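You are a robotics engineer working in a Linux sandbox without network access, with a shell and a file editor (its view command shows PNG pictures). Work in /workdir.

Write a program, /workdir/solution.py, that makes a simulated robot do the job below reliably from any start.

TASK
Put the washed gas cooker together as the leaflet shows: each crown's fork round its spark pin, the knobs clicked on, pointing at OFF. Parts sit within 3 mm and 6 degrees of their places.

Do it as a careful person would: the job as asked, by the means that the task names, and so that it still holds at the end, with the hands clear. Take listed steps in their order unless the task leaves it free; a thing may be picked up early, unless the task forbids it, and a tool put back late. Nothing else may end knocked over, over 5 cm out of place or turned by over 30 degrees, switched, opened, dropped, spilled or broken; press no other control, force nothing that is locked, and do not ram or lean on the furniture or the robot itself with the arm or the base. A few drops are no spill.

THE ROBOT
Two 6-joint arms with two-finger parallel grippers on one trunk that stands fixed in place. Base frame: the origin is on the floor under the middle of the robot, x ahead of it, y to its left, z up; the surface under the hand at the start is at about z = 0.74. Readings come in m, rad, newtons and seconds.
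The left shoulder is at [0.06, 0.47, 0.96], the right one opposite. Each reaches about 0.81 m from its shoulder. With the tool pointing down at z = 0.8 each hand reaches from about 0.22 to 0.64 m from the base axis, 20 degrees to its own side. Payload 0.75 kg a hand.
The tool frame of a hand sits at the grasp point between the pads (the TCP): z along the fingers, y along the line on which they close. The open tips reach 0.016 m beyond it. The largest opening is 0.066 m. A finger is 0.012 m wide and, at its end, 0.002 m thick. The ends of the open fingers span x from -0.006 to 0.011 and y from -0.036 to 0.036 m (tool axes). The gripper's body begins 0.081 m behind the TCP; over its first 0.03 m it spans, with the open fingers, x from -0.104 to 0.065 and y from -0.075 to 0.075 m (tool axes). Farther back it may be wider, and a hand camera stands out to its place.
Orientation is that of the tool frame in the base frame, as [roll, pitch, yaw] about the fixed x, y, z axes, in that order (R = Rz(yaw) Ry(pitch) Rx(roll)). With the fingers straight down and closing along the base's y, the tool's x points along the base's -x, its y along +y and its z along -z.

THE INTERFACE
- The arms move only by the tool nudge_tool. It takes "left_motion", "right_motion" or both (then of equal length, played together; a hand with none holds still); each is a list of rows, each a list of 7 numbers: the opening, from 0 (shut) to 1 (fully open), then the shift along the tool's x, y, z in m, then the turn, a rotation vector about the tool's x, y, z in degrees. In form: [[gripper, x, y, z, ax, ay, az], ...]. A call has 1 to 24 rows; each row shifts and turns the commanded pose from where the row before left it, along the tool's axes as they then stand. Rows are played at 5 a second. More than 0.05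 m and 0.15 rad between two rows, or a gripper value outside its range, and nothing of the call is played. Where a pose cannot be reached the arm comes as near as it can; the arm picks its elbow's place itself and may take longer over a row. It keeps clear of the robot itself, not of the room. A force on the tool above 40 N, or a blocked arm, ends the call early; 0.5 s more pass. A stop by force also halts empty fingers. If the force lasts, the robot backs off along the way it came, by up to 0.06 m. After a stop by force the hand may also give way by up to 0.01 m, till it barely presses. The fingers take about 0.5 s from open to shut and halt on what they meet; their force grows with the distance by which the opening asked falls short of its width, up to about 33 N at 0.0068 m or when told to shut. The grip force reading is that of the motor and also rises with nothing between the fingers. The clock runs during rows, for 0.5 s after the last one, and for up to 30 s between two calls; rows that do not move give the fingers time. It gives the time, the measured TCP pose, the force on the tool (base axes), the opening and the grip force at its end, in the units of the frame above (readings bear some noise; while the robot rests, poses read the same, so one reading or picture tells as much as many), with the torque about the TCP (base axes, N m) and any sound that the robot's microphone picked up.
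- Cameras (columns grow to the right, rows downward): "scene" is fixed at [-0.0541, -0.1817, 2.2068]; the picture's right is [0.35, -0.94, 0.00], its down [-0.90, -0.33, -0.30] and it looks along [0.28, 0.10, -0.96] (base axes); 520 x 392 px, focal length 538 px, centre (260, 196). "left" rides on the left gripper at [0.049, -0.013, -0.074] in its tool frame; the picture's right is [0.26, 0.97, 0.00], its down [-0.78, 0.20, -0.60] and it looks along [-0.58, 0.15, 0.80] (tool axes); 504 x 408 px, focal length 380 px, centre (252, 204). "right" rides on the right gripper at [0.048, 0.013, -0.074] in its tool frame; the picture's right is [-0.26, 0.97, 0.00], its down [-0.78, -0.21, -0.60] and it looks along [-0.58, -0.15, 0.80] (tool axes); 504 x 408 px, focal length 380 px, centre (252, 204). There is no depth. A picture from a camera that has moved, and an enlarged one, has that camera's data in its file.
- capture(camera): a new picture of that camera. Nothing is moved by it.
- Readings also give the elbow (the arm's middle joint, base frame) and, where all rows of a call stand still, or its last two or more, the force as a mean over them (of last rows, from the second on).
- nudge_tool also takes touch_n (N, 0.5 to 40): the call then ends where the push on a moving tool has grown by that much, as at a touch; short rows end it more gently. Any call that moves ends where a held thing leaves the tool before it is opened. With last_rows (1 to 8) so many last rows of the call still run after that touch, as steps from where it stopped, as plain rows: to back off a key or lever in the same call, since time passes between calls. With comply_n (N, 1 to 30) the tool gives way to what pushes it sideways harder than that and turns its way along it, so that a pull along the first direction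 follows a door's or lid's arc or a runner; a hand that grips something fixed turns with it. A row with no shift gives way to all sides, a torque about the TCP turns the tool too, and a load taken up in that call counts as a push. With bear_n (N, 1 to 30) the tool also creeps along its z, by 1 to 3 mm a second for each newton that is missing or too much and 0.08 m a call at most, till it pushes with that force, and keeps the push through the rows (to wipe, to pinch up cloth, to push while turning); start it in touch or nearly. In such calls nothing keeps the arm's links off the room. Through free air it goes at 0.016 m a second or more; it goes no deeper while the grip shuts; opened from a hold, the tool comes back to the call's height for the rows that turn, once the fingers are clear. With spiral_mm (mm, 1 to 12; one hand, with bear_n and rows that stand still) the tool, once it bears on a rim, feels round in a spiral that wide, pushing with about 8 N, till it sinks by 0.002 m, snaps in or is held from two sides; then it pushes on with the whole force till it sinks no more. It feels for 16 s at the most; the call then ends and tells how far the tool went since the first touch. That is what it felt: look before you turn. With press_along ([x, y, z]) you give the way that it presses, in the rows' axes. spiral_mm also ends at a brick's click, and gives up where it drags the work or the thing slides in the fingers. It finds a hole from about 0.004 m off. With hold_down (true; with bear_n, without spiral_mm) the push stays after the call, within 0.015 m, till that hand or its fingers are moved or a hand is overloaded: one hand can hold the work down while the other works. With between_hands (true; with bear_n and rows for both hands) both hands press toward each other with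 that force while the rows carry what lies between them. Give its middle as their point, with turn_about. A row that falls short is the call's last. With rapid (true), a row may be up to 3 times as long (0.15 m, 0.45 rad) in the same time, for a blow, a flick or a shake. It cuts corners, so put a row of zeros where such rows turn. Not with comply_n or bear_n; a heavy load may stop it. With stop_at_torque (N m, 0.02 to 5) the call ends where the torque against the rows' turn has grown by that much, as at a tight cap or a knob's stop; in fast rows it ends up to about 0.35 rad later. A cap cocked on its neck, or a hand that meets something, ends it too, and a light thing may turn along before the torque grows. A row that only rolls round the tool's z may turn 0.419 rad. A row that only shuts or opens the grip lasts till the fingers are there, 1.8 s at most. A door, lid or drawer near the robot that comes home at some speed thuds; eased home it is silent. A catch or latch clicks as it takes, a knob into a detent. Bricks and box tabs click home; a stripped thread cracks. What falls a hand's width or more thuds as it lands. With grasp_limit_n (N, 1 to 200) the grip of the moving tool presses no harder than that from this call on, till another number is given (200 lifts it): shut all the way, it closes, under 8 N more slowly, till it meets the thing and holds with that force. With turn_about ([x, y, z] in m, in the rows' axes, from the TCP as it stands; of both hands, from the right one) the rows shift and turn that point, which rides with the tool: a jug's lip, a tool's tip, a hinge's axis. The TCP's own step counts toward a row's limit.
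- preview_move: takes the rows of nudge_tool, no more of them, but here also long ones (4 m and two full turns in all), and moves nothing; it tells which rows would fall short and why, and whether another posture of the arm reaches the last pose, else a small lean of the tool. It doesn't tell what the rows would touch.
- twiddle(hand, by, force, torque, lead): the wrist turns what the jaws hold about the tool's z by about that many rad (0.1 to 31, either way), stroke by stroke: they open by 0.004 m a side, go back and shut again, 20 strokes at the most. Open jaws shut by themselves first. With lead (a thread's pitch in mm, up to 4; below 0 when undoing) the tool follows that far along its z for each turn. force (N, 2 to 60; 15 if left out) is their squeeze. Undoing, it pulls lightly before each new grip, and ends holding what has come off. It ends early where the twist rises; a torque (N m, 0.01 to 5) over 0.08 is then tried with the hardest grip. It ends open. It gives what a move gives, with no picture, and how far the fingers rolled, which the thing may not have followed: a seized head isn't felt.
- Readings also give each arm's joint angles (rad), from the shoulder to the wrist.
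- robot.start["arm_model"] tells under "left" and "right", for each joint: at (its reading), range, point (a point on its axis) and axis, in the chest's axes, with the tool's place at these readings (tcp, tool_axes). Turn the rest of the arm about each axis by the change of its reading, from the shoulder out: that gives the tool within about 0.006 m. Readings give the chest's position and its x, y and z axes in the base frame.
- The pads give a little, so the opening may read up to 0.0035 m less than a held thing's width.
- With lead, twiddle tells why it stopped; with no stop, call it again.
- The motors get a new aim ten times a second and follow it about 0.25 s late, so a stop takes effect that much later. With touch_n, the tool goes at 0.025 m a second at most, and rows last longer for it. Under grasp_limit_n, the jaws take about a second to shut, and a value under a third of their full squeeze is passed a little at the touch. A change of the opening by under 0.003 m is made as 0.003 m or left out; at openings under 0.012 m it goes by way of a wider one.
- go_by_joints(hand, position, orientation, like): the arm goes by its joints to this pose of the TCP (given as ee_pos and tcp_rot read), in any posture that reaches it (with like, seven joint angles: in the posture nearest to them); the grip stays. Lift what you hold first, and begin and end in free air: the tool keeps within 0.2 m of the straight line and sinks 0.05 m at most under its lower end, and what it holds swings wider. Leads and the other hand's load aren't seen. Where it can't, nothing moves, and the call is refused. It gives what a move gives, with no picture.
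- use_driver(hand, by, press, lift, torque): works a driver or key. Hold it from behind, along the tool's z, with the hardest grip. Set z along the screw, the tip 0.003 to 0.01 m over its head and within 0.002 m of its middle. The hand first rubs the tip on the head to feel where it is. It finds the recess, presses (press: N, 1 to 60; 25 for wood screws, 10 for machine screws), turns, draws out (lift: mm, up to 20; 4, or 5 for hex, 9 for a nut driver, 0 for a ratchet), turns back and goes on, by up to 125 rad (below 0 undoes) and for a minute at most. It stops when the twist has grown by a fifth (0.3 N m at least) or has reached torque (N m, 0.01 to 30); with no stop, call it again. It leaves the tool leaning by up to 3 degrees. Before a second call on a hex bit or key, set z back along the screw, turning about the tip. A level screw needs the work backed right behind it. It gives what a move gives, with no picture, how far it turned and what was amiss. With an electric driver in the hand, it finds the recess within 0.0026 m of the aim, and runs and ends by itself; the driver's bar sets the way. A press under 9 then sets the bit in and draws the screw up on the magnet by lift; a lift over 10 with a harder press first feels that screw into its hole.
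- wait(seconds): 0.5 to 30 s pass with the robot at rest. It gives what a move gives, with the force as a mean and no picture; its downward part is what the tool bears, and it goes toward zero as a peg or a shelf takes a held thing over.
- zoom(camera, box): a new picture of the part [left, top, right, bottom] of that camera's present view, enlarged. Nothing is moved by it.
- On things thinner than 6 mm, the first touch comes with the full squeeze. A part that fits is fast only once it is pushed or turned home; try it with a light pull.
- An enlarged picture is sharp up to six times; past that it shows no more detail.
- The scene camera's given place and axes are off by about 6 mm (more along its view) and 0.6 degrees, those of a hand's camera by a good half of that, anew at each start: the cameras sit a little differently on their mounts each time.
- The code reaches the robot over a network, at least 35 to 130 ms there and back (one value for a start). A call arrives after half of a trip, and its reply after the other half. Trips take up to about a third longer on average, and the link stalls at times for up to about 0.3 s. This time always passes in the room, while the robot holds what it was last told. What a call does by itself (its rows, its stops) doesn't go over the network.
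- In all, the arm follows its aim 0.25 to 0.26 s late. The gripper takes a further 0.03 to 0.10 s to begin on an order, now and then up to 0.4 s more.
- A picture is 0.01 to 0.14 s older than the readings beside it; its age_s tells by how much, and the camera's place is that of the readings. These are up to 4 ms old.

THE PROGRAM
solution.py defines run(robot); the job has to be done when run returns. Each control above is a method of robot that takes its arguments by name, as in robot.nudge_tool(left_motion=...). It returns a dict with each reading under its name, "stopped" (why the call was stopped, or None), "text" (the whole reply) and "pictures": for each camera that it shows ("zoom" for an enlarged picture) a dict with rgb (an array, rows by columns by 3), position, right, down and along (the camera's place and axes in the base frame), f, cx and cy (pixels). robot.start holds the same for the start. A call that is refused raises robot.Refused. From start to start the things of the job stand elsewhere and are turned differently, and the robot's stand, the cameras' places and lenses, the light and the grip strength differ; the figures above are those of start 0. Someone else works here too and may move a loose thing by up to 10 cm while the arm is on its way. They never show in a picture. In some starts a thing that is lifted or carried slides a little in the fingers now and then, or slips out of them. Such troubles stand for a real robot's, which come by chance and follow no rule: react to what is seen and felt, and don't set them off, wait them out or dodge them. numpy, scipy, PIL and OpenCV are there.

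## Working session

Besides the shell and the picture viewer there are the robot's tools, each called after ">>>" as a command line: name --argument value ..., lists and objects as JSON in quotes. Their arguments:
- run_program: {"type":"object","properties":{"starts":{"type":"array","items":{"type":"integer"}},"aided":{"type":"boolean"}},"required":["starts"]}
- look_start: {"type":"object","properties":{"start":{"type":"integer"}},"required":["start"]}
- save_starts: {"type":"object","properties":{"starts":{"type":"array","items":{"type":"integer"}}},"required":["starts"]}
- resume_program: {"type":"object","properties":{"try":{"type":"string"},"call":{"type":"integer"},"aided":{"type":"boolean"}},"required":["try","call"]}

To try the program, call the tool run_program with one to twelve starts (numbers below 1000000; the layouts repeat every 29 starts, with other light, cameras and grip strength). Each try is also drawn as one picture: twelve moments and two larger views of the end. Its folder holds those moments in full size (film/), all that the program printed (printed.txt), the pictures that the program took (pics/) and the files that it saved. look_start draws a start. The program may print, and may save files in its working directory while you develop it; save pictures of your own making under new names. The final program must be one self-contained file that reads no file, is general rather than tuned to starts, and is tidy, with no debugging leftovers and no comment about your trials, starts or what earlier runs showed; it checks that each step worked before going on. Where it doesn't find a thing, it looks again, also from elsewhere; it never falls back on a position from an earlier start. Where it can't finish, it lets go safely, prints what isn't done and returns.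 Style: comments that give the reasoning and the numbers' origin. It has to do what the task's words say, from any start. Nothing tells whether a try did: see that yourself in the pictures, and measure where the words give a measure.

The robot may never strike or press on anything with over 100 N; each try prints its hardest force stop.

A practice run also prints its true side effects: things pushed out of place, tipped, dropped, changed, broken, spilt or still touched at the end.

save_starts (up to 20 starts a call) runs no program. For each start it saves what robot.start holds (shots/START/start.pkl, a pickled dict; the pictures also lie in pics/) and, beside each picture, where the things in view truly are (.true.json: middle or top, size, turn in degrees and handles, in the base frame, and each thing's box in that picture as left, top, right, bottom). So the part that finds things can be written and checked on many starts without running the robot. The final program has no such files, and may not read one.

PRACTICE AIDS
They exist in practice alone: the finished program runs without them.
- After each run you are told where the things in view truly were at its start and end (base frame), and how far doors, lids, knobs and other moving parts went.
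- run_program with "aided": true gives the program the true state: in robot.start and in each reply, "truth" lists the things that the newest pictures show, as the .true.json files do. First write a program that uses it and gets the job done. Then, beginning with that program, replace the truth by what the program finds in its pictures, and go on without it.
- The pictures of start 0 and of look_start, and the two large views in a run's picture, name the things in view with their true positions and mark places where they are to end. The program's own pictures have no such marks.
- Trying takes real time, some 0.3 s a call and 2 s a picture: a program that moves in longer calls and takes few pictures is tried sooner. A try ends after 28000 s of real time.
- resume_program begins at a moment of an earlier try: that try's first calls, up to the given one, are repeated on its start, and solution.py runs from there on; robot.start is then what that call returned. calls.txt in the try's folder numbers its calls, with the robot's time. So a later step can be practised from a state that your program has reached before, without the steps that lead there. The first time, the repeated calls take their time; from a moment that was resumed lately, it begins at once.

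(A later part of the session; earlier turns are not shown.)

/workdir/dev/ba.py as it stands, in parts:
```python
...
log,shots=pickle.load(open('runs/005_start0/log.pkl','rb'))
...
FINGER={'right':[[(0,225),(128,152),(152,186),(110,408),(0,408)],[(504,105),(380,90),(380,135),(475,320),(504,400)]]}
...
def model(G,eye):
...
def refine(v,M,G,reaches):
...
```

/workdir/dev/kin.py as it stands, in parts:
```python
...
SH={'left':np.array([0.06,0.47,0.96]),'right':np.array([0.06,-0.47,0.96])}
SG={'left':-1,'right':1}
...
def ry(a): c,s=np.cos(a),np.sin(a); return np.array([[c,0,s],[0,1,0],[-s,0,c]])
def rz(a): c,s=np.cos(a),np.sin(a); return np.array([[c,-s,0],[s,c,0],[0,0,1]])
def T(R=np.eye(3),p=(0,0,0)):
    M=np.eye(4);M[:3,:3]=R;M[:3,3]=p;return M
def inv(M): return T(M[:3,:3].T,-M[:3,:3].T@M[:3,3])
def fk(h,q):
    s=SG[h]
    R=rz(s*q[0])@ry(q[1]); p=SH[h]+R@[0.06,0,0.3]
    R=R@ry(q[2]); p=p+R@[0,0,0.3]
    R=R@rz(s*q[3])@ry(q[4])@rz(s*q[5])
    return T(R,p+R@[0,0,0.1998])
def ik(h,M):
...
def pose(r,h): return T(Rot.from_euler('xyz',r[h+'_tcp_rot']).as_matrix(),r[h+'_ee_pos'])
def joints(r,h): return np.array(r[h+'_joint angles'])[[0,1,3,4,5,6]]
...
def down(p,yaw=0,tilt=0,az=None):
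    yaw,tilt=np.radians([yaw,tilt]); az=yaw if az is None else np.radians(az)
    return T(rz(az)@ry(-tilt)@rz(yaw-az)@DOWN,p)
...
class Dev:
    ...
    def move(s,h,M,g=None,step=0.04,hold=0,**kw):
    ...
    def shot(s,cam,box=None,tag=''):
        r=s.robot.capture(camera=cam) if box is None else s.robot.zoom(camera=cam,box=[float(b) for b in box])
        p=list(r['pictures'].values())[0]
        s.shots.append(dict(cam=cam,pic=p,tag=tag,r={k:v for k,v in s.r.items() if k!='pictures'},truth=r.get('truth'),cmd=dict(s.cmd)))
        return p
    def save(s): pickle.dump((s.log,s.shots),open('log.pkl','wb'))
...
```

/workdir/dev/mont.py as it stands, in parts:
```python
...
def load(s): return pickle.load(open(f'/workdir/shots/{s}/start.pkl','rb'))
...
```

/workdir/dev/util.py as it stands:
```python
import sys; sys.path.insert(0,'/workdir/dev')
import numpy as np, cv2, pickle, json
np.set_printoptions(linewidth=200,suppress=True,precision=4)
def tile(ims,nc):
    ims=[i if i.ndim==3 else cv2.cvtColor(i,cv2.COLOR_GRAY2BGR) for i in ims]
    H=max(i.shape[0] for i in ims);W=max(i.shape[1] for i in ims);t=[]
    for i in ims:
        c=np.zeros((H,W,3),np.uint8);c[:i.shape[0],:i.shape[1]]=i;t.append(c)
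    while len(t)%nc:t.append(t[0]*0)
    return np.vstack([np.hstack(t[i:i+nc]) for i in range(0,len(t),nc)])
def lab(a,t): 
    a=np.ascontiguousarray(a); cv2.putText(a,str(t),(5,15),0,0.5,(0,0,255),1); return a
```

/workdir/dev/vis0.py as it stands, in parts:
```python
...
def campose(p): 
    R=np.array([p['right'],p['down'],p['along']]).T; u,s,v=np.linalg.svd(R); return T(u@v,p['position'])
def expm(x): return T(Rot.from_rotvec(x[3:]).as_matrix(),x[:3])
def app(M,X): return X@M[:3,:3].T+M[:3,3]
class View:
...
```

```bash
cd /workdir; cat > dev/t5.py <<'E'
from ba import *
ids,Ms,G=pickle.load(open('dev/ba1.pkl','rb'))
CK=T(np.eye(3),(0.373,0,0.79))
def logm(M): return np.r_[M[:3,3],Rot.from_matrix(M[:3,:3]).as_rotvec()]
for h in('right','left'):
    K=[k for k,i in enumerate(ids) if shots[i]['cam']==h]
    X=[inv(pose(shots[ids[k]]['r'],h))@campose(shots[ids[k]]['pic']) for k in K]; X0=X[0]
    print('mount sd',np.std([logm(inv(X0)@x) for x in X],0),X0[:3,3])
    Q=[ik(h,campose(shots[ids[k]]['pic'])@inv(X0)) for k in K]
    for k,q in zip(K,Q):
        s=shots[ids[k]]; qt=ik(h,CK@inv(Ms[k])@inv(X0)); qc=ik(h,s['cmd'][h])
        if qt is None: continue
        d=qt-q; d=(d+np.pi)%(2*np.pi)-np.pi
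        print(ids[k],q.round(2),'true-read',np.degrees(d).round(1),'cmd-read',np.round(1000*((qc-q+np.pi)%(2*np.pi)-np.pi)))
E
python3 dev/t5.py
```

```text
mount sd [0.0003 0.0003 0.0003 0.001  0.0009 0.001 ] [ 0.0479  0.0127 -0.0737]
5 [0.76 0.32 1.43 0.18 1.58 0.74] true-read [-0.2 -3.2  5.7  3.5 -7.4  1.9] cmd-read [ 6.  4. -0.  1.  2. 11.]
6 [0.79 0.34 1.64 0.13 1.28 0.75] true-read [-0.2 -2.2  4.6  3.8 -7.2  1.8] cmd-read [ 0. 17.  1. -3. -6.  2.]
7 [0.91 0.28 1.85 0.01 1.03 0.91] true-read [-0.2 -1.3  3.4  4.1 -6.4  2.2] cmd-read [  0. -18.   2.  -8.  -3.   6.]
8 [0.77 0.42 1.62 0.01 1.09 0.77] true-read [-0.4 -1.8  4.3  3.6 -7.   2.6] cmd-read [-3.  7.  1. -7.  0. -1.]
9 [ 0.77  0.42  1.62  0.    1.09 -0.28] true-read [ 0.1 -1.8  5.2  2.1 -9.   3.1] cmd-read [ 1.  7.  1. -3. -2. -2.]
10 [ 0.77  0.42  1.62 -0.    1.09 -1.32] true-read [-0.5 -0.9  2.9  3.7 -6.1  2.1] cmd-read [ 3.  6.  1.  2.  1. -5.]
11 [0.77 0.43 1.62 0.01 1.09 1.81] true-read [-0.4 -1.3  3.5  4.  -6.3  2. ] cmd-read [ 1.  3.  4. -7. -0.  8.]
12 [0.99 0.75 0.72 0.08 1.83 0.48] true-read [-0.6 -3.1  6.3  4.  -7.1  2. ] cmd-read [ 5.  2.  9.  3. -7. -1.]
13 [1.04 0.73 0.96 0.   1.45 0.52] true-read [ 0.1 -1.9  4.4  2.8 -6.5  2.7] cmd-read [  7.  -0.  26.  -3. -20.   8.]
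14 [ 1.1   0.72  1.12 -0.    1.34  1.09] true-read [-0.  -1.7  4.2  3.5 -7.   2.7] cmd-read [  2. -35.  12.   2. -13.   4.]
15 [ 0.97  0.88  0.81 -0.    1.46  0.97] true-read [-0.1 -3.   6.7  3.1 -8.1  3.7] cmd-read [  0.  10. -11.   1.   4.  -0.]
16 [ 0.97  0.88  0.79 -0.    1.46 -0.07] true-read [-0.6 -2.3  5.4  3.7 -7.1  2.3] cmd-read [ 1.  2.  5.  2.  1. -3.]
17 [ 0.93  0.38  1.49  0.05  0.96 -0.14] true-read [ 0.1 -1.5  3.   2.2 -5.8  3.5] cmd-read [  2. -23.  11.  -0. -19.   4.]
18 [ 0.39  0.22  2.18  1.04  0.78 -1.98] true-read [-0.9 -0.6  3.   6.6 -5.4 -2.2] cmd-read [ -0. -23.   9.  -1. -16.   4.]
19 [ 1.32  0.21  2.22 -0.92  0.77  2.02] true-read [ 1.2  0.3  1.4  2.6 -4.   5.3] cmd-read [11.  9. -9.  9. 16. -4.]
20 [ 0.77  0.4   1.62 -0.    1.11  0.78] true-read [-0.4 -1.9  4.4  3.6 -7.1  2.5] cmd-read [-1. 13.  1.  3. -6.  2.]
21 [0.77 0.41 1.6  0.01 1.13 0.77] true-read [-0.4 -2.   4.5  3.6 -7.2  2.5] cmd-read [ 1. 11.  6. -1. -1.  4.]
22 [0.78 0.41 1.61 0.02 1.13 0.78] true-read [-0.3 -1.8  4.2  3.5 -7.   2.5] cmd-read [-0. -5. 12.  2.  3. -3.]
23 [0.77 0.43 1.58 0.03 1.12 0.78] true-read [-0.4 -1.9  4.4  3.6 -7.   2.3] cmd-read [ -4. -20.  16.   1. -11.  -6.]
24 [ 0.77  0.43  1.62 -0.02  1.11  0.73] true-read [-0.4 -1.7  4.2  3.4 -7.   3. ] cmd-read [-1.  8. -9. -2.  2.  4.]
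25 [0.75 0.42 1.62 0.03 1.12 0.73] true-read [-0.4 -1.9  4.5  3.6 -7.1  2.5] cmd-read [  0. -22.  -1.  -2.  -2.   7.]
26 [0.77 0.42 1.62 0.02 1.13 0.77] true-read [-0.3 -1.7  4.2  3.6 -7.2  2.8] cmd-read [ 1.  3. -1. -5.  6.  4.]
27 [0.77 0.42 1.61 0.02 1.12 0.77] true-read [-0.4 -1.9  4.3  3.7 -7.   2.6] cmd-read [  7. -18.   7. -10.   1.   4.]
28 [ 0.77  0.42  1.6  -0.03  1.12  0.76] true-read [-0.5 -2.   4.5  3.6 -7.   2.7] cmd-read [ 3. -5. -5. -8.  4.  9.]
29 [ 0.98  0.88  0.77 -0.    1.49  1.  ] true-read [-0.2 -3.7  8.1  3.4 -9.   2.9] cmd-read [ -5.   8.   5.   4. -20.   1.]
30 [0.98 0.89 0.74 0.01 1.49 1.02] true-read [-0.1 -3.7  8.   2.8 -9.   2.7] cmd-read [ -3. -11.  25.   1. -16.  -1.]
31 [ 0.95  0.89  0.78 -0.01  1.5   0.93] true-read [ -0.3  -4.3   9.2   3.6 -10.1   2.2] cmd-read [ 2.  3.  7. -2. -8.  2.]
32 [ 0.95  0.89  0.8  -0.01  1.53  1.  ] true-read [ -0.4  -4.5   9.6   3.7 -10.5   2. ] cmd-read [ -1. -12. -11.  -0.   2.   2.]
33 [0.97 0.89 0.76 0.05 1.49 0.96] true-read [-0.1 -3.7  8.   2.9 -9.2  2.6] cmd-read [4. 3. 7. 3. 0. 4.]
34 [ 0.97  0.89  0.75 -0.    1.48  0.99] true-read [-0.3 -3.7  7.8  3.4 -8.8  2.9] cmd-read [ -2. -10.   8.  -4.   7.  -4.]
35 [ 0.98  0.89  0.75 -0.01  1.42  0.97] true-read [-0.3 -3.5  7.7  3.5 -8.4  1.4] cmd-read [  2. -12.  18.  -2. -18.   5.]
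36 [0.98 0.88 0.8  0.01 1.37 0.98] true-read [-0.  -3.1  7.   2.8 -8.3  2.8] cmd-read [  1.  12. -17.   5.   2.   4.]
37 [ 0.98  0.89  0.78 -0.01  1.49  0.98] true-read [-0.2 -3.5  7.7  3.3 -8.7  3.2] cmd-read [ -2.  -3. -16.  -3.   5.   4.]
mount sd [0.0004 0.0002 0.0003 0.0011 0.0008 0.0011] [ 0.0484 -0.0135 -0.0738]
38 [0.76 0.31 1.44 0.18 1.58 0.75] true-read [ 0.7 -0.1  0.2 -1.7 -2.3 -0.7] cmd-read [ 4. 12. -8. -2.  4.  3.]
39 [0.79 0.34 1.63 0.14 1.28 0.75] true-read [ 0.1  0.4 -0.3 -0.9 -1.7 -1.7] cmd-read [ 5. 16.  2. -7. -5. -0.]
40 [0.91 0.28 1.85 0.01 1.04 0.91] true-read [ 0.3  0.   0.3 -0.9 -2.1 -1.3] cmd-read [  3. -17.   6.  -5.  -8.   1.]
41 [0.77 0.42 1.63 0.   1.09 0.77] true-read [ 0.4 -0.5  1.4 -1.4 -3.6 -0.5] cmd-read [-4. 12. -7. -4.  1. -3.]
42 [ 0.77  0.42  1.62  0.    1.1  -0.27] true-read [ 0.4  0.   0.5 -0.5 -2.4 -1.5] cmd-read [-0.  8. -0. -3. -4. -4.]
43 [ 0.77  0.43  1.62  0.    1.1  -1.33] true-read [ 0.5 -0.1  0.7 -0.3 -2.  -1.6] cmd-read [ 1.  4.  5. -2. -5.  1.]
44 [ 0.77  0.42  1.62 -0.    1.09  1.82] true-read [ 0.4  0.1  0.5 -1.9 -2.  -0.5] cmd-read [-1.  6.  1.  2.  2. -4.]
45 [0.99 0.75 0.72 0.08 1.83 0.49] true-read [ 0.9 -0.2  0.8 -1.5 -2.9 -0.7] cmd-read [ 3.  2.  6.  2. -8. -8.]
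46 [ 1.04  0.74  0.98 -0.    1.43  0.52] true-read [ 1.1  0.4 -0.2 -1.9 -2.1 -0.2] cmd-read [  6. -10.   2.   3.  -1.   6.]
47 [ 1.1   0.72  1.13 -0.    1.32  1.1 ] true-read [ 0.6 -0.4  1.3 -1.4 -3.4 -0.8] cmd-read [  1. -36.   4.   4.   0.   1.]
48 [ 0.98  0.87  0.82 -0.    1.45  0.98] true-read [ 0.7 -0.4  1.3 -1.7 -3.2  0.1] cmd-read [ -6.  20. -23.   4.   6.  -7.]
49 [ 0.98  0.88  0.79 -0.    1.46 -0.07] true-read [ 0.6  0.   0.4 -0.6 -2.4 -1.1] cmd-read [-2.  2.  9.  4. -4. -3.]
50 [ 0.94  0.39  1.47  0.04  0.96 -0.13] true-read [ 0.4 -0.2  0.6 -0.2 -2.3 -1.6] cmd-read [ -5. -35.  25.   6. -16.  -6.]
51 [ 0.39  0.22  2.18  1.05  0.77 -1.98] true-read [-0.3 -0.   0.8 -0.5 -1.2 -2.5] cmd-read [ -4. -24.   9.  -4.  -5.   1.]
52 [ 1.33  0.21  2.21 -0.92  0.78  2.03] true-read [ 1.2 -0.2  1.1 -2.2 -2.2  0.7] cmd-read [  1.   8.   1.  12.   1. -10.]
53 [0.77 0.41 1.61 0.   1.12 0.77] true-read [ 0.3 -0.6  1.5 -1.1 -3.6 -1.1] cmd-read [ 0. 12. -5. -2. -4.  4.]
54 [0.76 0.41 1.61 0.02 1.13 0.74] true-read [ 0.4 -0.6  1.6 -1.3 -3.8 -0.8] cmd-read [ 0.  6.  3.  2. -2.  2.]
55 [ 0.76  0.41  1.61 -0.01  1.1   0.79] true-read [ 0.   0.1  0.4 -0.5 -2.4 -2.1] cmd-read [ 0. -5.  4. -5.  1.  6.]
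56 [ 0.76  0.41  1.6  -0.02  1.09  0.77] true-read [ 0.   0.   0.6 -0.6 -2.6 -2. ] cmd-read [  0.  -6. -10.  -3.   2.  11.]
57 [ 0.78  0.41  1.61 -0.01  1.14  0.76] true-read [ 0.4 -0.4  1.3 -1.4 -3.6 -0.5] cmd-read [ 4. -7.  4. -5.  2.  1.]
58 [ 0.77  0.43  1.61 -0.03  1.11  0.81] true-read [ 0.4  0.5 -0.3 -1.2 -1.6 -0.9] cmd-read [-2. 13. -9. -3.  7. -6.]
59 [0.78 0.43 1.63 0.04 1.1  0.78] true-read [ 0.4 -0.4  1.2 -1.5 -3.4 -0.5] cmd-read [ -2.  10.   3.   3.   2. -11.]
60 [0.77 0.43 1.62 0.01 1.12 0.77] true-read [ 0.4  0.4 -0.2 -1.3 -1.5 -0.9] cmd-read [-6. -8.  4. -4. -8.  1.]
61 [ 0.79  0.43  1.61 -0.02  1.11  0.77] true-read [ 0.6 -0.7  1.7 -1.9 -4.  -0.7] cmd-read [ -6. -17.   1.   5.  -7.  -9.]
62 [0.99 0.89 0.74 0.   1.5  0.96] true-read [ 0.7 -1.2  2.7 -1.7 -4.3 -0.7] cmd-read [  2.  -7.  15.   1. -10.  -8.]
63 [ 0.98  0.89  0.77 -0.    1.48  0.97] true-read [ 0.7 -0.5  1.4 -1.6 -3.3  0. ] cmd-read [-7. -2. -7. -2.  5. -8.]
64 [0.98 0.89 0.81 0.01 1.5  0.97] true-read [ 0.7 -0.6  1.8 -1.7 -3.7 -0.2] cmd-read [-1. -6. -5.  6.  2. -4.]
65 [0.97 0.89 0.79 0.   1.51 0.95] true-read [ 0.6 -1.7  3.8 -1.5 -5.4 -1.1] cmd-read [-2. -3.  3.  2.  3.  5.]
66 [ 0.99  0.89  0.81 -0.02  1.51  0.97] true-read [ 0.6 -0.6  1.6 -1.5 -3.6 -0.3] cmd-read [ -0.   3. -15.   2.   5.  -3.]
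67 [ 0.97  0.89  0.78 -0.03  1.51  0.93] true-read [ 0.7 -1.7  3.7 -1.7 -5.3 -0.9] cmd-read [ -6. -17.   6.  -0.   2.  -7.]
68 [ 0.98  0.89  0.76 -0.04  1.49  0.98] true-read [ 0.7 -0.6  1.6 -1.7 -3.4  0.2] cmd-read [  3.  -9.  28.  -2. -14.  -2.]
69 [ 0.97  0.9   0.78 -0.05  1.48  0.99] true-read [ 0.7 -0.5  1.6 -1.7 -3.2  0.3] cmd-read [ -3. -38.  -4.  -0.  -1.  -2.]
70 [ 0.97  0.9   0.77 -0.02  1.49  0.99] true-read [ 0.6 -1.1  2.5 -1.5 -4.2 -0.7] cmd-read [ -4. -31.   4.   1.  -4.   0.]
```

```bash
cd /workdir; cat > dev/t6.py <<'E'
from ba import *
ids,Ms,G=pickle.load(open('dev/ba1.pkl','rb'))
def logm(M): return np.r_[M[:3,3],Rot.from_matrix(M[:3,:3]).as_rotvec()]
D=[]
for k,i in enumerate(ids):
    s=shots[i]; h=s['cam']; v=View(s['pic']); cv2.fillPoly(v.ok,[np.array(P) for P in FINGER[h]],0)
    M,(idx,tgt,n,w),sc=refine(v,Ms[k],G,(2.5,2.5))
    X=app(M,model(G,inv(M)[:3,3])[0][idx]); a=np.column_stack([n,-(n*X[:,:2]).sum(1)/X[:,2]])*v.f/X[:,2:]; J=np.hstack([a,np.cross(X,a)])
    C=np.linalg.inv(J.T@(J*w[:,None])/2.0**2)
    X0=[inv(pose(t['r'],h))@campose(t['pic']) for t in shots if t['cam']==h]
    X0=T(Rot.from_matrix([x[:3,:3] for x in X0]).mean().as_matrix(),np.mean([x[:3,3] for x in X0],0))
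    q=ik(h,campose(s['pic'])@inv(X0)); qc=ik(h,s['cmd'][h])
    D.append(dict(i=i,h=h,M=M,C=C,X0=X0,q=q,e=(qc-q+np.pi)%(2*np.pi)-np.pi,qr=joints(s['r'],h)))
def levers(h,q):
    a1=q[1]+np.arctan2(.06,.3); a2=q[1]+q[2]; z=fk(h,q)[:3,2]; az=SG[h]*q[0]; R=rz(az)@ry(a2)
    zr=z@[np.cos(az),np.sin(az),0]; tq=np.cross(z*.1,[0,0,-9.8*.8])
    t3=tq@R[:,2]*SG[h]; t4=tq@(R@rz(SG[h]*q[3]))[:,1]
    t2=9.8*(.15*.8+.3*1.1)*np.sin(a2)+.8*zr*.98; t1=t2+9.8*.306*2.4*np.sin(a1)
    return np.array([0,t1,t2,t3,t4,0])
def pred(x,d,mode):
    CK=T(rz(x[3]),np.array([0.373,0,0.79])+x[:3]); o=4+(24 if d['h']=='left' else 0); y=x[o:o+24]
    q=d['q']+y[:6]
    if mode>=1: q=q+y[12:18]*levers(d['h'],d['q'])
    if mode>=2: q=q+y[18:24]*np.tanh(d['e']/.004)
    return inv(fk(d['h'],q)@d['X0']@expm(y[6:12]))@CK
for mode in(0,1,2):
    def res(x):
        r=[]
        for d in D:
            e=logm(d['M']@inv(pred(x,d,mode))); L=np.linalg.cholesky(np.linalg.inv(d['C']+np.diag([.0003**2]*3+[.002**2]*3))); r.append(L.T@e)
        pr=np.r_[.003,.001,.01,.01,np.tile([.05]*6+[.003]*3+[.006]*3+[.01]*6+[.01]*6,2)]
        return np.r_[np.concatenate(r),x/pr]
    o=least_squares(res,np.zeros(52),x_scale=.01,loss='soft_l1'); x=o.x
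    print('mode',mode,'cost',o.cost,'ck',x[:4])
    for n,y in(('R',x[4:28]),('L',x[28:])): print(n,'off',np.degrees(y[:6]).round(2),'mount',(1000*y[6:9]).round(1),np.degrees(y[9:12]).round(2),'flex',np.degrees(y[12:18]).round(2),'play',np.degrees(y[18:]).round(2))
    E=[]
    for d in D:
        P=pred(x,d,mode); Xt=np.array([0,0,.13]); Xt=app(inv(d['X0']),np.array([0,0,.05])); w=app(inv(P),Xt); E.append(1000*(app(inv(d['M']),Xt)-w))
    E=np.array(E); print('tip err rms',E.std(0))
    if mode==1:
        for d,e in zip(D,E): print(d['i'],e.round(1),np.degrees(Rot.from_matrix(d['M'][:3,:3].T@pred(x,d,mode)[:3,:3]).as_rotvec()).round(1),end=' | ' if d['i']%2 else '\n')
E
time python3 dev/t6.py
```

```text
mode 0 cost 251.60772345188127 ck [0.0075 0.0043 0.0074 0.0161]
R off [-0.65 -0.4   0.11  3.4  -4.03  1.37] mount [-2.7 -1.   0.5] [-0.02  0.08  0.11] flex [ 0. -0. -0. -0. -0. -0.] play [ 0.  0. -0.  0.  0. -0.]
L off [-0.23 -0.14  0.52 -1.25 -2.06 -0.71] mount [-0.2  4.7 -4. ] [-0.48 -0.53 -0.25] flex [0. 0. 0. 0. 0. 0.] play [0. 0. 0. 0. 0. 0.]
tip err rms [0.7095 0.6498 0.7654]
mode 1 cost 249.1092243406118 ck [0.0078 0.0045 0.0068 0.0165]
R off [-0.68 -0.09 -0.17  3.42 -4.07  1.32] mount [-2.7 -1.   0.5] [-0.04  0.08  0.12] flex [ 0.   -0.02  0.05  0.26 -0.38 -0.  ] play [-0. -0.  0.  0.  0. -0.]
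L off [-0.28 -0.2   0.56 -1.25 -2.09 -0.74] mount [-0.3  4.3 -3.6] [-0.48 -0.52 -0.24] flex [ 0.    0.01 -0.01  0.35 -0.2   0.  ] play [0. 0. 0. 0. 0. 0.]
tip err rms [0.708  0.6403 0.7501]
5 [-1.4 -1.1  0.5] [ 0.1 -0.3  0.2] | 6 [-0.4 -0.4  0.3] [ 0.2 -0.1  0.3]
7 [-0.  -0.3  0.8] [0.2 0.5 0.1] | 8 [ 0.5 -0.5 -0.1] [ 0.1  0.1 -0.2]
9 [ 0.6  0.1 -3.6] [-0.1 -1.7  0.4] | 10 [-0.2 -0.3 -0.5] [0.  0.2 0.1]
11 [ 1.  -0.6 -0.4] [0.2 0.7 0.2] | 12 [-0.1  0.2  1.9] [-0.3  0.8 -0. ]
13 [-1.1  1.2  0.2] [-0.7 -0.3  0.3] | 14 [-0.6  1.1  0.3] [0.1 0.1 0.1]
15 [-0.2  0.3 -0.3] [-0.3 -0.  -1. ] | 16 [-0.7  0.5 -0. ] [-0.3  0.4 -0.1]
17 [-1.2  0.5  2.7] [-0.6 -0.2 -0.1] | 18 [ 0.1 -0.6  0.2] [ 0.  -0.1  0. ]
19 [-0.4  0.1  0.6] [-0.   0.2  0.1] | 20 [ 0.4 -0.5 -0. ] [ 0.1  0.1 -0.2]
21 [ 0.5 -0.5  0.3] [ 0.2  0.  -0.2] | 22 [ 0.9 -0.1  0.3] [ 0.  -0.  -0.1]
23 [ 0.6 -0.6  0.4] [ 0.1  0.1 -0.1] | 24 [ 0.5 -0.5 -0.5] [-0.1  0.1 -0.5]
25 [ 0.4 -0.5  0.3] [ 0.1  0.  -0.2] | 26 [ 1.4  0.7 -0.2] [ 0.2 -0.1 -0.4]
27 [ 0.8 -0.3  0.4] [ 0.2  0.1 -0.3] | 28 [ 0.3 -0.6  0.3] [ 0.2  0.1 -0.3]
29 [-0.7  0.  -0.2] [ 0.1 -0.  -0.4] | 30 [0.3 0.1 0.2] [-0.2 -0.4 -0.1]
31 [-0.6  0.6  0.3] [ 0.7 -0.3  0.2] | 32 [-0.2 -0.2 -0.5] [ 0.9 -0.3  0.2]
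33 [ 0.3  0.7 -0.1] [-0.1 -0.5 -0.1] | 34 [-0.3  0.7  0.9] [ 0.2  0.1 -0.5]
35 [-1.8 -0.3 -0. ] [-0.2  0.2  1.1] | 36 [-0.7  0.2 -0.1] [-0.3 -0.3  0. ]
37 [-0.6  0.1 -0. ] [-0.  -0.1 -0.6] | 38 [-1.2 -0.4  2.1] [ 0.5  0.  -0.1]
39 [0.4 0.  1.1] [ 0.2  1.  -0.2] | 40 [-0.3  0.1  0.8] [0.2 0.8 0.2]
41 [ 0.4  0.9 -0.1] [-0.2 -0.2  0.5] | 42 [ 0.1  0.4 -0.3] [ 0.1  0.2 -0. ]
43 [-0.2  0.8 -0.2] [-0.   0.1 -0.1] | 44 [ 0.8  1.1 -0.6] [0.3 0.4 0.3]
45 [-2.1 -0.8  0.5] [ 0.3 -0.3 -0.1] | 46 [-1.2 -1.5  0.1] [ 0.8 -0.4  0.2]
47 [-1.  -1.  -0.1] [-0.2  0.2  0. ] | 48 [-0.1 -0.4 -0.2] [ 0.1 -0.1  0.8]
49 [-0.7 -0.6  0. ] [ 0.1  0.3 -0.1] | 50 [ 0.1 -0.8  0.8] [ 0.2  0.4 -0. ]
51 [0.8 0.6 0.8] [-0.1 -0.1  0. ] | 52 [-0.3 -0.2  0.2] [-0.   0.2  0.1]
53 [0.4 0.9 0. ] [-0.3 -0.1  0.1] | 54 [ 0.2  0.8 -0.2] [-0.3 -0.3  0.3]
55 [0.8 0.4 0. ] [-0.1  0.8 -0.3] | 56 [ 0.9  1.  -0.7] [-0.1  0.7 -0.3]
57 [ 0.9  1.  -0.3] [-0.2 -0.2  0.6] | 58 [ 0.8  0.3 -0.1] [0.5 0.8 0.3]
59 [ 0.9  1.  -0.3] [-0.1 -0.1  0.5] | 60 [-0.   1.2  0.1] [0.8 0.8 0.2]
61 [ 0.6  1.2 -0.2] [-0.1 -0.6 -0.1] | 62 [-0.5 -0.3 -0. ] [-0.2 -0.3  0.1]
63 [-0.6 -0.7  0.3] [-0.  -0.   0.8] | 64 [ 0.  -0.2 -0.5] [ 0.  -0.3  0.6]
65 [-0.2 -0.3 -0.6] [-0.7 -0.5 -0.3] | 66 [-0.1 -0.4  0. ] [-0.1 -0.1  0.5]
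67 [-0.4 -0.5 -0. ] [-0.6 -0.6 -0.3] | 68 [-0.1 -0.2 -0.1] [ 0.  -0.1  0.9]
69 [-0.7  0.1 -0.2] [ 0.1 -0.1  1. ] | 70 [-0.3 -0.2 -0.1] [-0.3 -0.2  0.1]
mode 2 cost 233.36405862378723 ck [0.008  0.0046 0.0062 0.0162]
R off [-0.7  -0.04 -0.05  3.4  -4.1   1.36] mount [-2.6 -1.3  0.7] [-0.02  0.07  0.11] flex [ 0.   -0.02  0.01  0.15 -0.29  0.  ] play [ 0.05  0.01 -0.04  0.05 -0.07 -0.1 ]
L off [-0.31 -0.09  0.52 -1.23 -2.15 -0.8 ] mount [-0.2  4.1 -3.4] [-0.52 -0.52 -0.24] flex [-0.   -0.    0.01  0.07 -0.24 -0.  ] play [ 0.03 -0.01 -0.02  0.14 -0.06 -0.11]
tip err rms [0.6518 0.5902 0.721 ]
real	0m30.448s
user	0m36.056s
sys	0m0.080s
```

```bash
cd /workdir; cat > dev/e3.py <<'E'
def run(robot):
    D=Dev(robot); rng=np.random.default_rng(0)
    def park(h): return fk(h,np.array([1.45,-0.45,1.95,0,1.64,0]))
    for h in SH: D.move(h,park(h))
    D.shot('scene',tag='all')
    for h,sg in(('right',-1),):
      for base in [down([0.38,0.16*sg,0.88],0),down([0.38,0.0,0.88],0,10)]:
        q=ik(h,base); D.move(h,base)
        for j in range(6):
            st=[.003,.006,.006,.004,.005,.004][j]; out=[]
            for k in list(range(1,7))+list(range(5,-7,-1))+list(range(-5,1)):
                q2=q.copy(); q2[j]+=k*st; r=D.move(h,fk(h,q2)); out.append(f"{k*st*1000:.0f}:{(joints(r,h)-q)[j]*1000:.0f}")
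            print(j,' '.join(out),np.round(1000*(joints(r,h)-q)))
    h='right'
    for g in(1,0.7,0.4,0.15,0):
        D.move(h,down([0.30,-0.08,0.87],0),g=g,hold=2); D.shot(h,tag='fing'); print(g,D.r[h+'_width'],D.r[h+'_grasp_force'])
    for rep in range(2):
        D.move(h,down([0.29,-0.08,0.83],0),g=0); print('hover',D.r[h+'_ee_pos'],D.r[h+'_contact_force'])
        r=robot.nudge_tool(right_motion=[[0,0,0,0.004,0,0,0]]*12,touch_n=[6,12][rep]); print(r['stopped'],r[h+'_ee_pos'],r[h+'_contact_force'],r['time']); print(r['text'][:300])
        for i in range(6):
            r=robot.nudge_tool(right_motion=[[0,0,0,-0.005,0,0,0]]); print('  up',r[h+'_ee_pos'],r[h+'_contact_force'])
        D.cmd[h]=pose(r,h)
    D.move(h,down([0.29,-0.08,0.83],0),g=0);print('hover',D.r[h+'_ee_pos'],D.r[h+'_contact_force'])
    r=robot.nudge_tool(right_motion=[[0,0,0,0.0,0,0,0]]*10,bear_n=8); print(r['stopped'],r[h+'_ee_pos'],r[h+'_contact_force'],r['time']); print(r['text'][:300],r['text'][-400:])
    r=robot.nudge_tool(right_motion=[[0,0,0,0.0,0,0,0]]*10,bear_n=8); print(r['stopped'],r[h+'_ee_pos'],r[h+'_contact_force'],r['time'])
    for i in range(6):
        r=robot.nudge_tool(right_motion=[[0,0,0,-0.005,0,0,0]]); print('  up',r[h+'_ee_pos'],r[h+'_contact_force'])
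    D.cmd[h]=pose(r,h)
    D.move(h,down([0.33,-0.12,0.95],0),g=1)
    h='left'
    for g in(1,0.7,0.4,0.15,0):
        D.move(h,down([0.30,0.1,0.87],0),g=g,hold=2); D.shot(h,tag='fing'); print(g,D.r[h+'_width'],D.r[h+'_grasp_force'])
    D.move('left',down([0.35,0.3,1.0],-90,30),g=1);D.move('left',down([0.35,0.2,1.05],-90,45),g=1)
    D.shot('left',tag='hand')
    D.move('right',down([0.33,-0.12,0.95],90),g=1)
    D.shot('left',tag='hand')
    D.save()
E
cat dev/kin.py dev/e3.py > solution.py
```

```text
(no output)
```

>>> run_program --starts '[3]' --aided true

```text
start 3: the program ran to its end; ended at 281 s after 344 calls; force stops 0; side effects: none; picture: runs/006_start3/film.png
truly, at the start (base frame, m): table-top gas cooker middle [0.392, 0.108, 0.781], turned -90.0 degrees; large flame crown middle [0.591, 0.053, 0.75], turned -73.0 degrees; large flame cap middle [0.613, -0.086, 0.746], turned -177.0 degrees; round pot support middle [0.365, 0.467, 0.763], turned 176.0 degrees; small flame crown middle [0.582, 0.348, 0.75], turned 63.0 degrees; small flame cap middle [0.638, 0.17, 0.746], turned -71.0 degrees; round pot support middle [0.56, 0.509, 0.763], turned 132.0 degrees; medium flame crown middle [0.645, 0.249, 0.75], turned 115.0 degrees; medium flame cap middle [0.562, 0.163, 0.746], turned -105.0 degrees; round pot support middle [0.346, -0.352, 0.763], turned -12.0 degrees; gas knob middle [0.462, -0.224, 0.753], turned 86.0 degrees; gas knob middle [0.385, -0.212, 0.753], turned -45.0 degrees; gas knob middle [0.59, -0.211, 0.753], turned -145.0 degrees
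truly, at the end (base frame, m): table-top gas cooker middle [0.392, 0.108, 0.781], turned -90.0 degrees; large flame crown middle [0.591, 0.053, 0.75], turned -73.0 degrees; large flame cap middle [0.613, -0.086, 0.746], turned -177.0 degrees; round pot support middle [0.365, 0.467, 0.763], turned 176.0 degrees; small flame crown middle [0.582, 0.348, 0.75], turned 63.0 degrees; small flame cap middle [0.638, 0.17, 0.746], turned -71.0 degrees; round pot support middle [0.56, 0.509, 0.763], turned 132.0 degrees; medium flame crown middle [0.645, 0.249, 0.75], turned 115.0 degrees; medium flame cap middle [0.562, 0.163, 0.746], turned -105.0 degrees; round pot support middle [0.346, -0.352, 0.763], turned -12.0 degrees; gas knob middle [0.462, -0.224, 0.753], turned 86.0 degrees; gas knob middle [0.385, -0.212, 0.753], turned -45.0 degrees; gas knob middle [0.59, -0.211, 0.753], turned -145.0 degrees
_width: 0.0661
left_grasp_force: 0.1
left_joint angles: [1.464, -0.457, 0.0, 1.955, -0.009, 1.642, 0.016]
left_elbow: [0.0519, 0.5489, 1.2
  up [0.2916, -0.0785, 0.8132] [-2.5, -4.8, -3.9]
  up [0.2913, -0.0788, 0.8135] [0.3, 0.4, -6.2]
  up [0.2901, -0.0806, 0.8138] [1.1, -0.2, -7.6]
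  up [0.2898, -0.0812, 0.8183] [-0.9, -1.6, -7.6]
  up [0.2896, -0.0813, 0.8231] [-0.9, -2.1, -7.1]
  up [0.2898, -0.0814, 0.8286] [-0.6, -2.5, -8.0]
hover [0.2892, -0.08, 0.8314] [0.3, 0.1, -6.6]
stopped in row 12 (right hand): the force on the tool changed by as much as was asked; the commanded pose now lies on the row's line, as far along as the tool got [0.2942, -0.07, 0.8133] [-1.6, -2.2, 0.2] 249.0
time: 249.0
left_ee_pos: [0.0851, 0.2509, 1.0782]
left_tcp_rot: [3.133, 0.005, 1.694]
left_contact_force: [0.5, 0.0, -0.4]
left_moment: [0.03, -0.02, 0.05]
left_width: 0.0661
left_grasp_force: 0.1
left_joint angles: [1.464, -0.457, 0.0, 1.955, -0.009, 1.642, 0.016]
left_elbow: [0.0519, 0.5489, 1.255
  up [0.2934, -0.0717, 0.8133] [-1.4, -2.4, -4.2]
  up [0.2927, -0.0726, 0.8133] [3.5, 4.9, -3.9]
  up [0.2924, -0.0736, 0.816] [3.1, 5.9, -6.2]
  up [0.2915, -0.075, 0.818] [-0.3, 0.5, -7.7]
  up [0.2911, -0.0759, 0.8237] [-1.3, -1.8, -8.1]
  up [0.2908, -0.0759, 0.8288] [-1.1, -1.6, -7.6]
hover [0.2891, -0.0793, 0.8301] [-2.1, -2.8, -7.2]
None [0.2941, -0.0708, 0.8184] [1.0, 1.3, 4.8] 256.9
time: 256.9
left_ee_pos: [0.0851, 0.2509, 1.0782]
left_tcp_rot: [3.133, 0.005, 1.694]
left_contact_force: [-0.4, -0.1, 0.1]
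left_mean force: [0.04, -0.08, -0.02]
left_moment: [0.0, 0.0, 0.05]
left_width: 0.0661
left_grasp_force: 0.1
left_joint angles: [1.464, -0.457, 0.0, 1.955, -0.009, 1.642, 0.016  [1.0, 1.3, 4.8]
right_mean force: [0.33, 1.01, 0.93]
right_moment: [-0.29, 0.17, 0.0]
right_width: 0.0
right_grasp_force: 25.8
right_joint angles: [1.04, 0.543, 0.0, 1.621, 0.002, 0.935, 1.04]
right_elbow: [0.1641, -0.292, 1.1861]
right joints allow a turn about the tool's z of: [1.92, -4.014]
chest position: [0.0001, 0.0001, 0.9601]
chest axes: [[1.0, 0.0, 0.0], [0.0, 1.0, 0.0], [0.0, 0.0, 1.0]]
None [0.2949, -0.0702, 0.813] [1.7, 3.0, 10.0] 259.5
  up [0.2948, -0.0703, 0.8131] [4.7, 8.2, 2.4]
  up [0.2937, -0.0719, 0.8132] [5.3, 8.4, -0.4]
  up [0.2923, -0.0746, 0.8131] [3.6, 5.7, -3.2]
  up [0.2908, -0.077, 0.8132] [4.5, 6.4, -7.6]
  up [0.2904, -0.0778, 0.8166] [1.9, 3.7, -7.4]
  up [0.29, -0.0784, 0.8226] [2.9, 4.0, -7.3]
1 0.0661 0.0
0.7 0.0461 0.0
0.4 0.0259 0.1
0.15 0.0101 0.0
0 0.0 26.0
```

```bash
cd /workdir; head -19 runs/006_start3/printed.txt | cut -c1-260; cat > dev/t7.py <<'E'
from util import *
log,shots=pickle.load(open('runs/006_start3/log.pkl','rb'))
cv2.imwrite('dev/a.png',tile([lab(shots[i]['pic']['rgb'][:,:,::-1],i) for i in (0,1,3,5,11,12)],3))
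E
python3 dev/t7.py
```

```text
0 3:5 6:5 9:7 12:12 15:14 18:17 15:17 12:17 9:15 6:8 3:5 0:3 -3:3 -6:-2 -9:-4 -12:-7 -15:-7 -18:-11 -15:-11 -12:-11 -9:-11 -6:-9 -3:-6 0:-4 [-4. -7. -2.  2. -1. -4.]
1 6:-4 12:1 18:5 24:8 30:17 36:26 30:26 24:26 18:26 12:26 6:26 0:24 -6:22 -12:17 -18:10 -24:5 -30:0 -36:-14 -30:-14 -24:-14 -18:-14 -12:-14 -6:-14 0:-14 [  1. -14.   1.   5.  -3.  -9.]
2 6:1 12:3 18:8 24:17 30:26 36:27 30:27 24:27 18:24 12:15 6:13 0:12 -6:-1 -12:-6 -18:-8 -24:-15 -30:-18 -36:-23 -30:-25 -24:-25 -18:-25 -12:-23 -6:-13 0:-11 [  1.  -9. -11.   5.   1.  -6.]
3 4:5 8:7 12:9 16:10 20:26 24:26 20:26 16:24 12:24 8:16 4:14 0:3 -4:3 -8:0 -12:-2 -16:-2 -20:-12 -24:-12 -20:-12 -16:-12 -12:-12 -8:-5 -4:-3 0:2 [ 0. -6.  1.  2. -1. -4.]
4 5:-1 10:7 15:9 20:16 25:16 30:23 25:25 20:25 15:13 10:13 5:13 0:-1 -5:-1 -10:-6 -15:-10 -20:-12 -25:-19 -30:-26 -25:-27 -20:-26 -15:-26 -10:-22 -5:-8 0:-6 [ 3. -4.  1.  3. -6.  0.]
5 4:1 8:1 12:10 16:10 20:17 24:17 20:17 16:17 12:10 8:10 4:5 0:5 -4:-2 -8:-7 -12:-7 -16:-14 -20:-20 -24:-21 -20:-23 -16:-18 -12:-18 -8:-16 -4:-13 0:-9 [ 3. -4. -1.  2.  1. -9.]
0 3:5 6:8 9:12 12:13 15:15 18:22 15:22 12:20 9:17 6:15 3:10 0:5 -3:3 -6:-0 -9:-2 -12:-6 -15:-6 -18:-9 -15:-9 -12:-9 -9:-7 -6:-4 -3:-0 0:1 [ 1. -0. -0. -3.  4. -0.]
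1 6:-0 12:2 18:4 24:14 30:25 36:25 30:27 24:27 18:27 12:27 6:27 0:27 -6:27 -12:21 -18:13 -24:9 -30:6 -36:-1 -30:-1 -24:-1 -18:-1 -12:-1 -6:-1 0:-1 [ 3. -1. -3. -3.  4.  2.]
2 6:-3 12:-0 18:9 24:18 30:21 36:23 30:23 24:20 18:9 12:9 6:4 0:-3 -6:-8 -12:-14 -18:-21 -24:-26 -30:-33 -36:-38 -30:-38 -24:-34 -18:-31 -12:-31 -6:-24 0:-21 [  5.   2. -21.  -3.   6.   2.]
3 4:-3 8:-3 12:4 16:6 20:13 24:20 20:20 16:20 12:11 8:11 4:11 0:0 -4:0 -8:-7 -12:-7 -16:-15 -20:-15 -24:-24 -20:-26 -16:-19 -12:-19 -8:-14 -4:-12 0:-7 [ 3.  6. -7. -7.  2.  4.]
4 5:6 10:7 15:21 20:20 25:23 30:23 25:27 20:27 15:20 10:14 5:14 0:13 -5:11 -10:-1 -15:-8 -20:-8 -25:-13 -30:-15 -25:-15 -20:-15 -15:-13 -10:-12 -5:-8 0:-5 [ 5.  6. -3. -5. -5. -0.]
5 4:-0 8:2 12:7 16:11 20:16 24:18 20:18 16:18 12:13 8:13 4:6 0:6 -4:-0 -8:-5 -12:-5 -16:-10 -20:-17 -24:-22 -20:-22 -16:-15 -12:-15 -8:-8 -4:-8 0:-1 [ 3.  6. -3. -1.  2. -1.]
1 0.0661 0.0
0.7 0.0461 0.1
0.4 0.0259 0.1
0.15 0.0101 0.1
0 0.0 25.8
hover [0.293, -0.0764, 0.8401] [2.8, 2.7, 4.6]
stopped in row 9 (right hand): the force on the tool changed by as much as was asked; the commanded pose now lies on the row's line, as far along as the tool got [0.2927, -0.0758, 0.8131] [-1.3, -2.3, 1.0] 240.5
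```

View /workdir/dev/a.png

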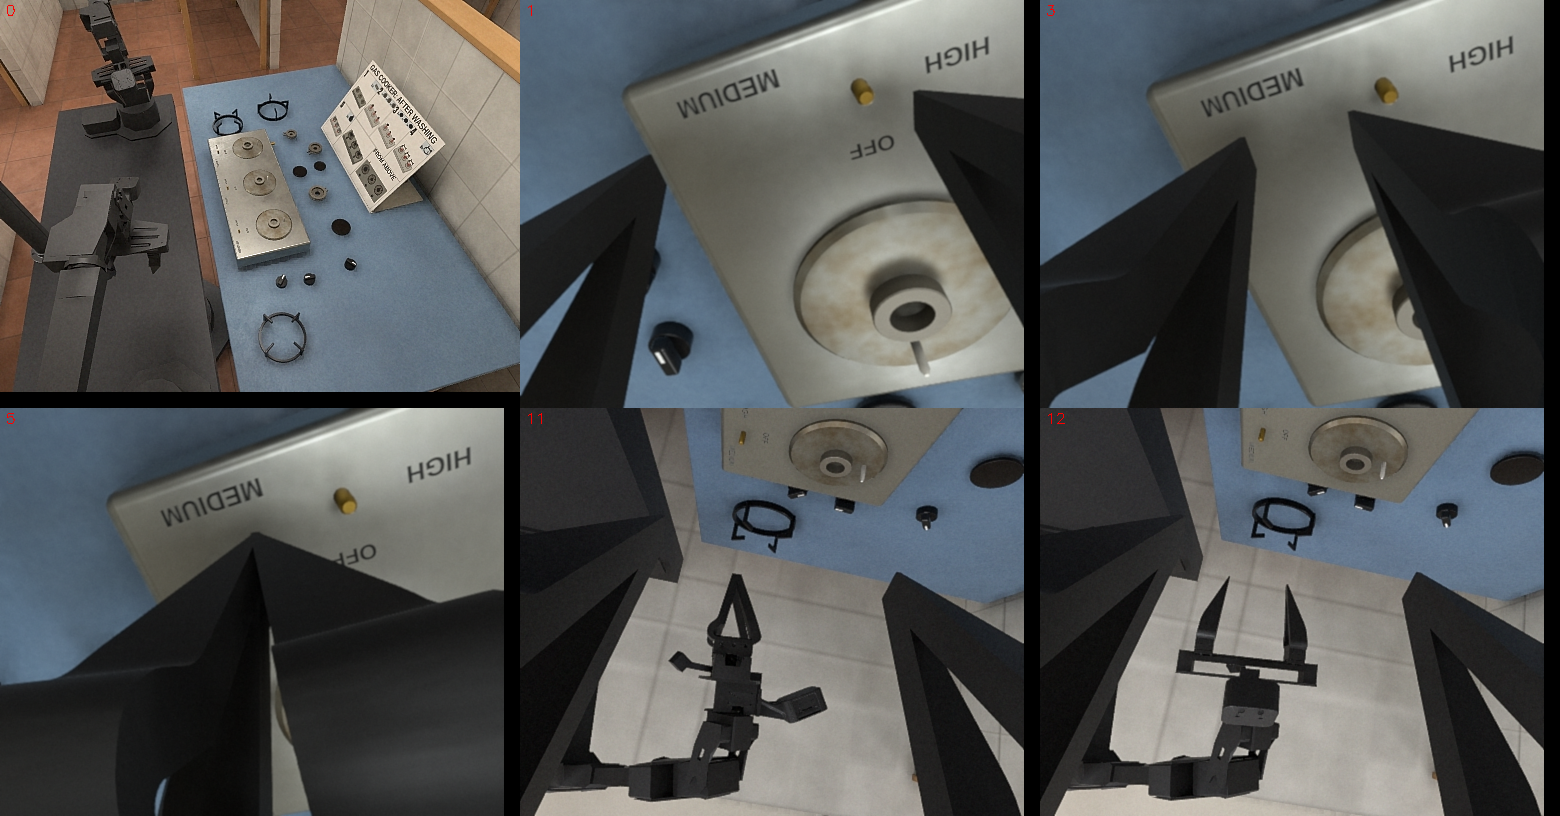

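```bash
cd /workdir; cat > dev/t8.py <<'E'
from util import *
log,shots=pickle.load(open('runs/006_start3/log.pkl','rb'))
def gam(a): return (255*(a/255.)**0.5).astype(np.uint8)
ims=[]
for i in (1,3,6,8):
    a=gam(shots[i]['pic']['rgb'][:,:,::-1]); a=cv2.resize(a,None,fx=1.5,fy=1.5,interpolation=cv2.INTER_CUBIC)
    for k in range(0,612,75): a[k,::5]=(0,0,255)
    for k in range(0,756,75): a[::5,k]=(0,0,255)
    ims.append(lab(a,i))
cv2.imwrite('dev/a.png',tile(ims,2))
E
python3 dev/t8.py
```

```text
(no output)
```

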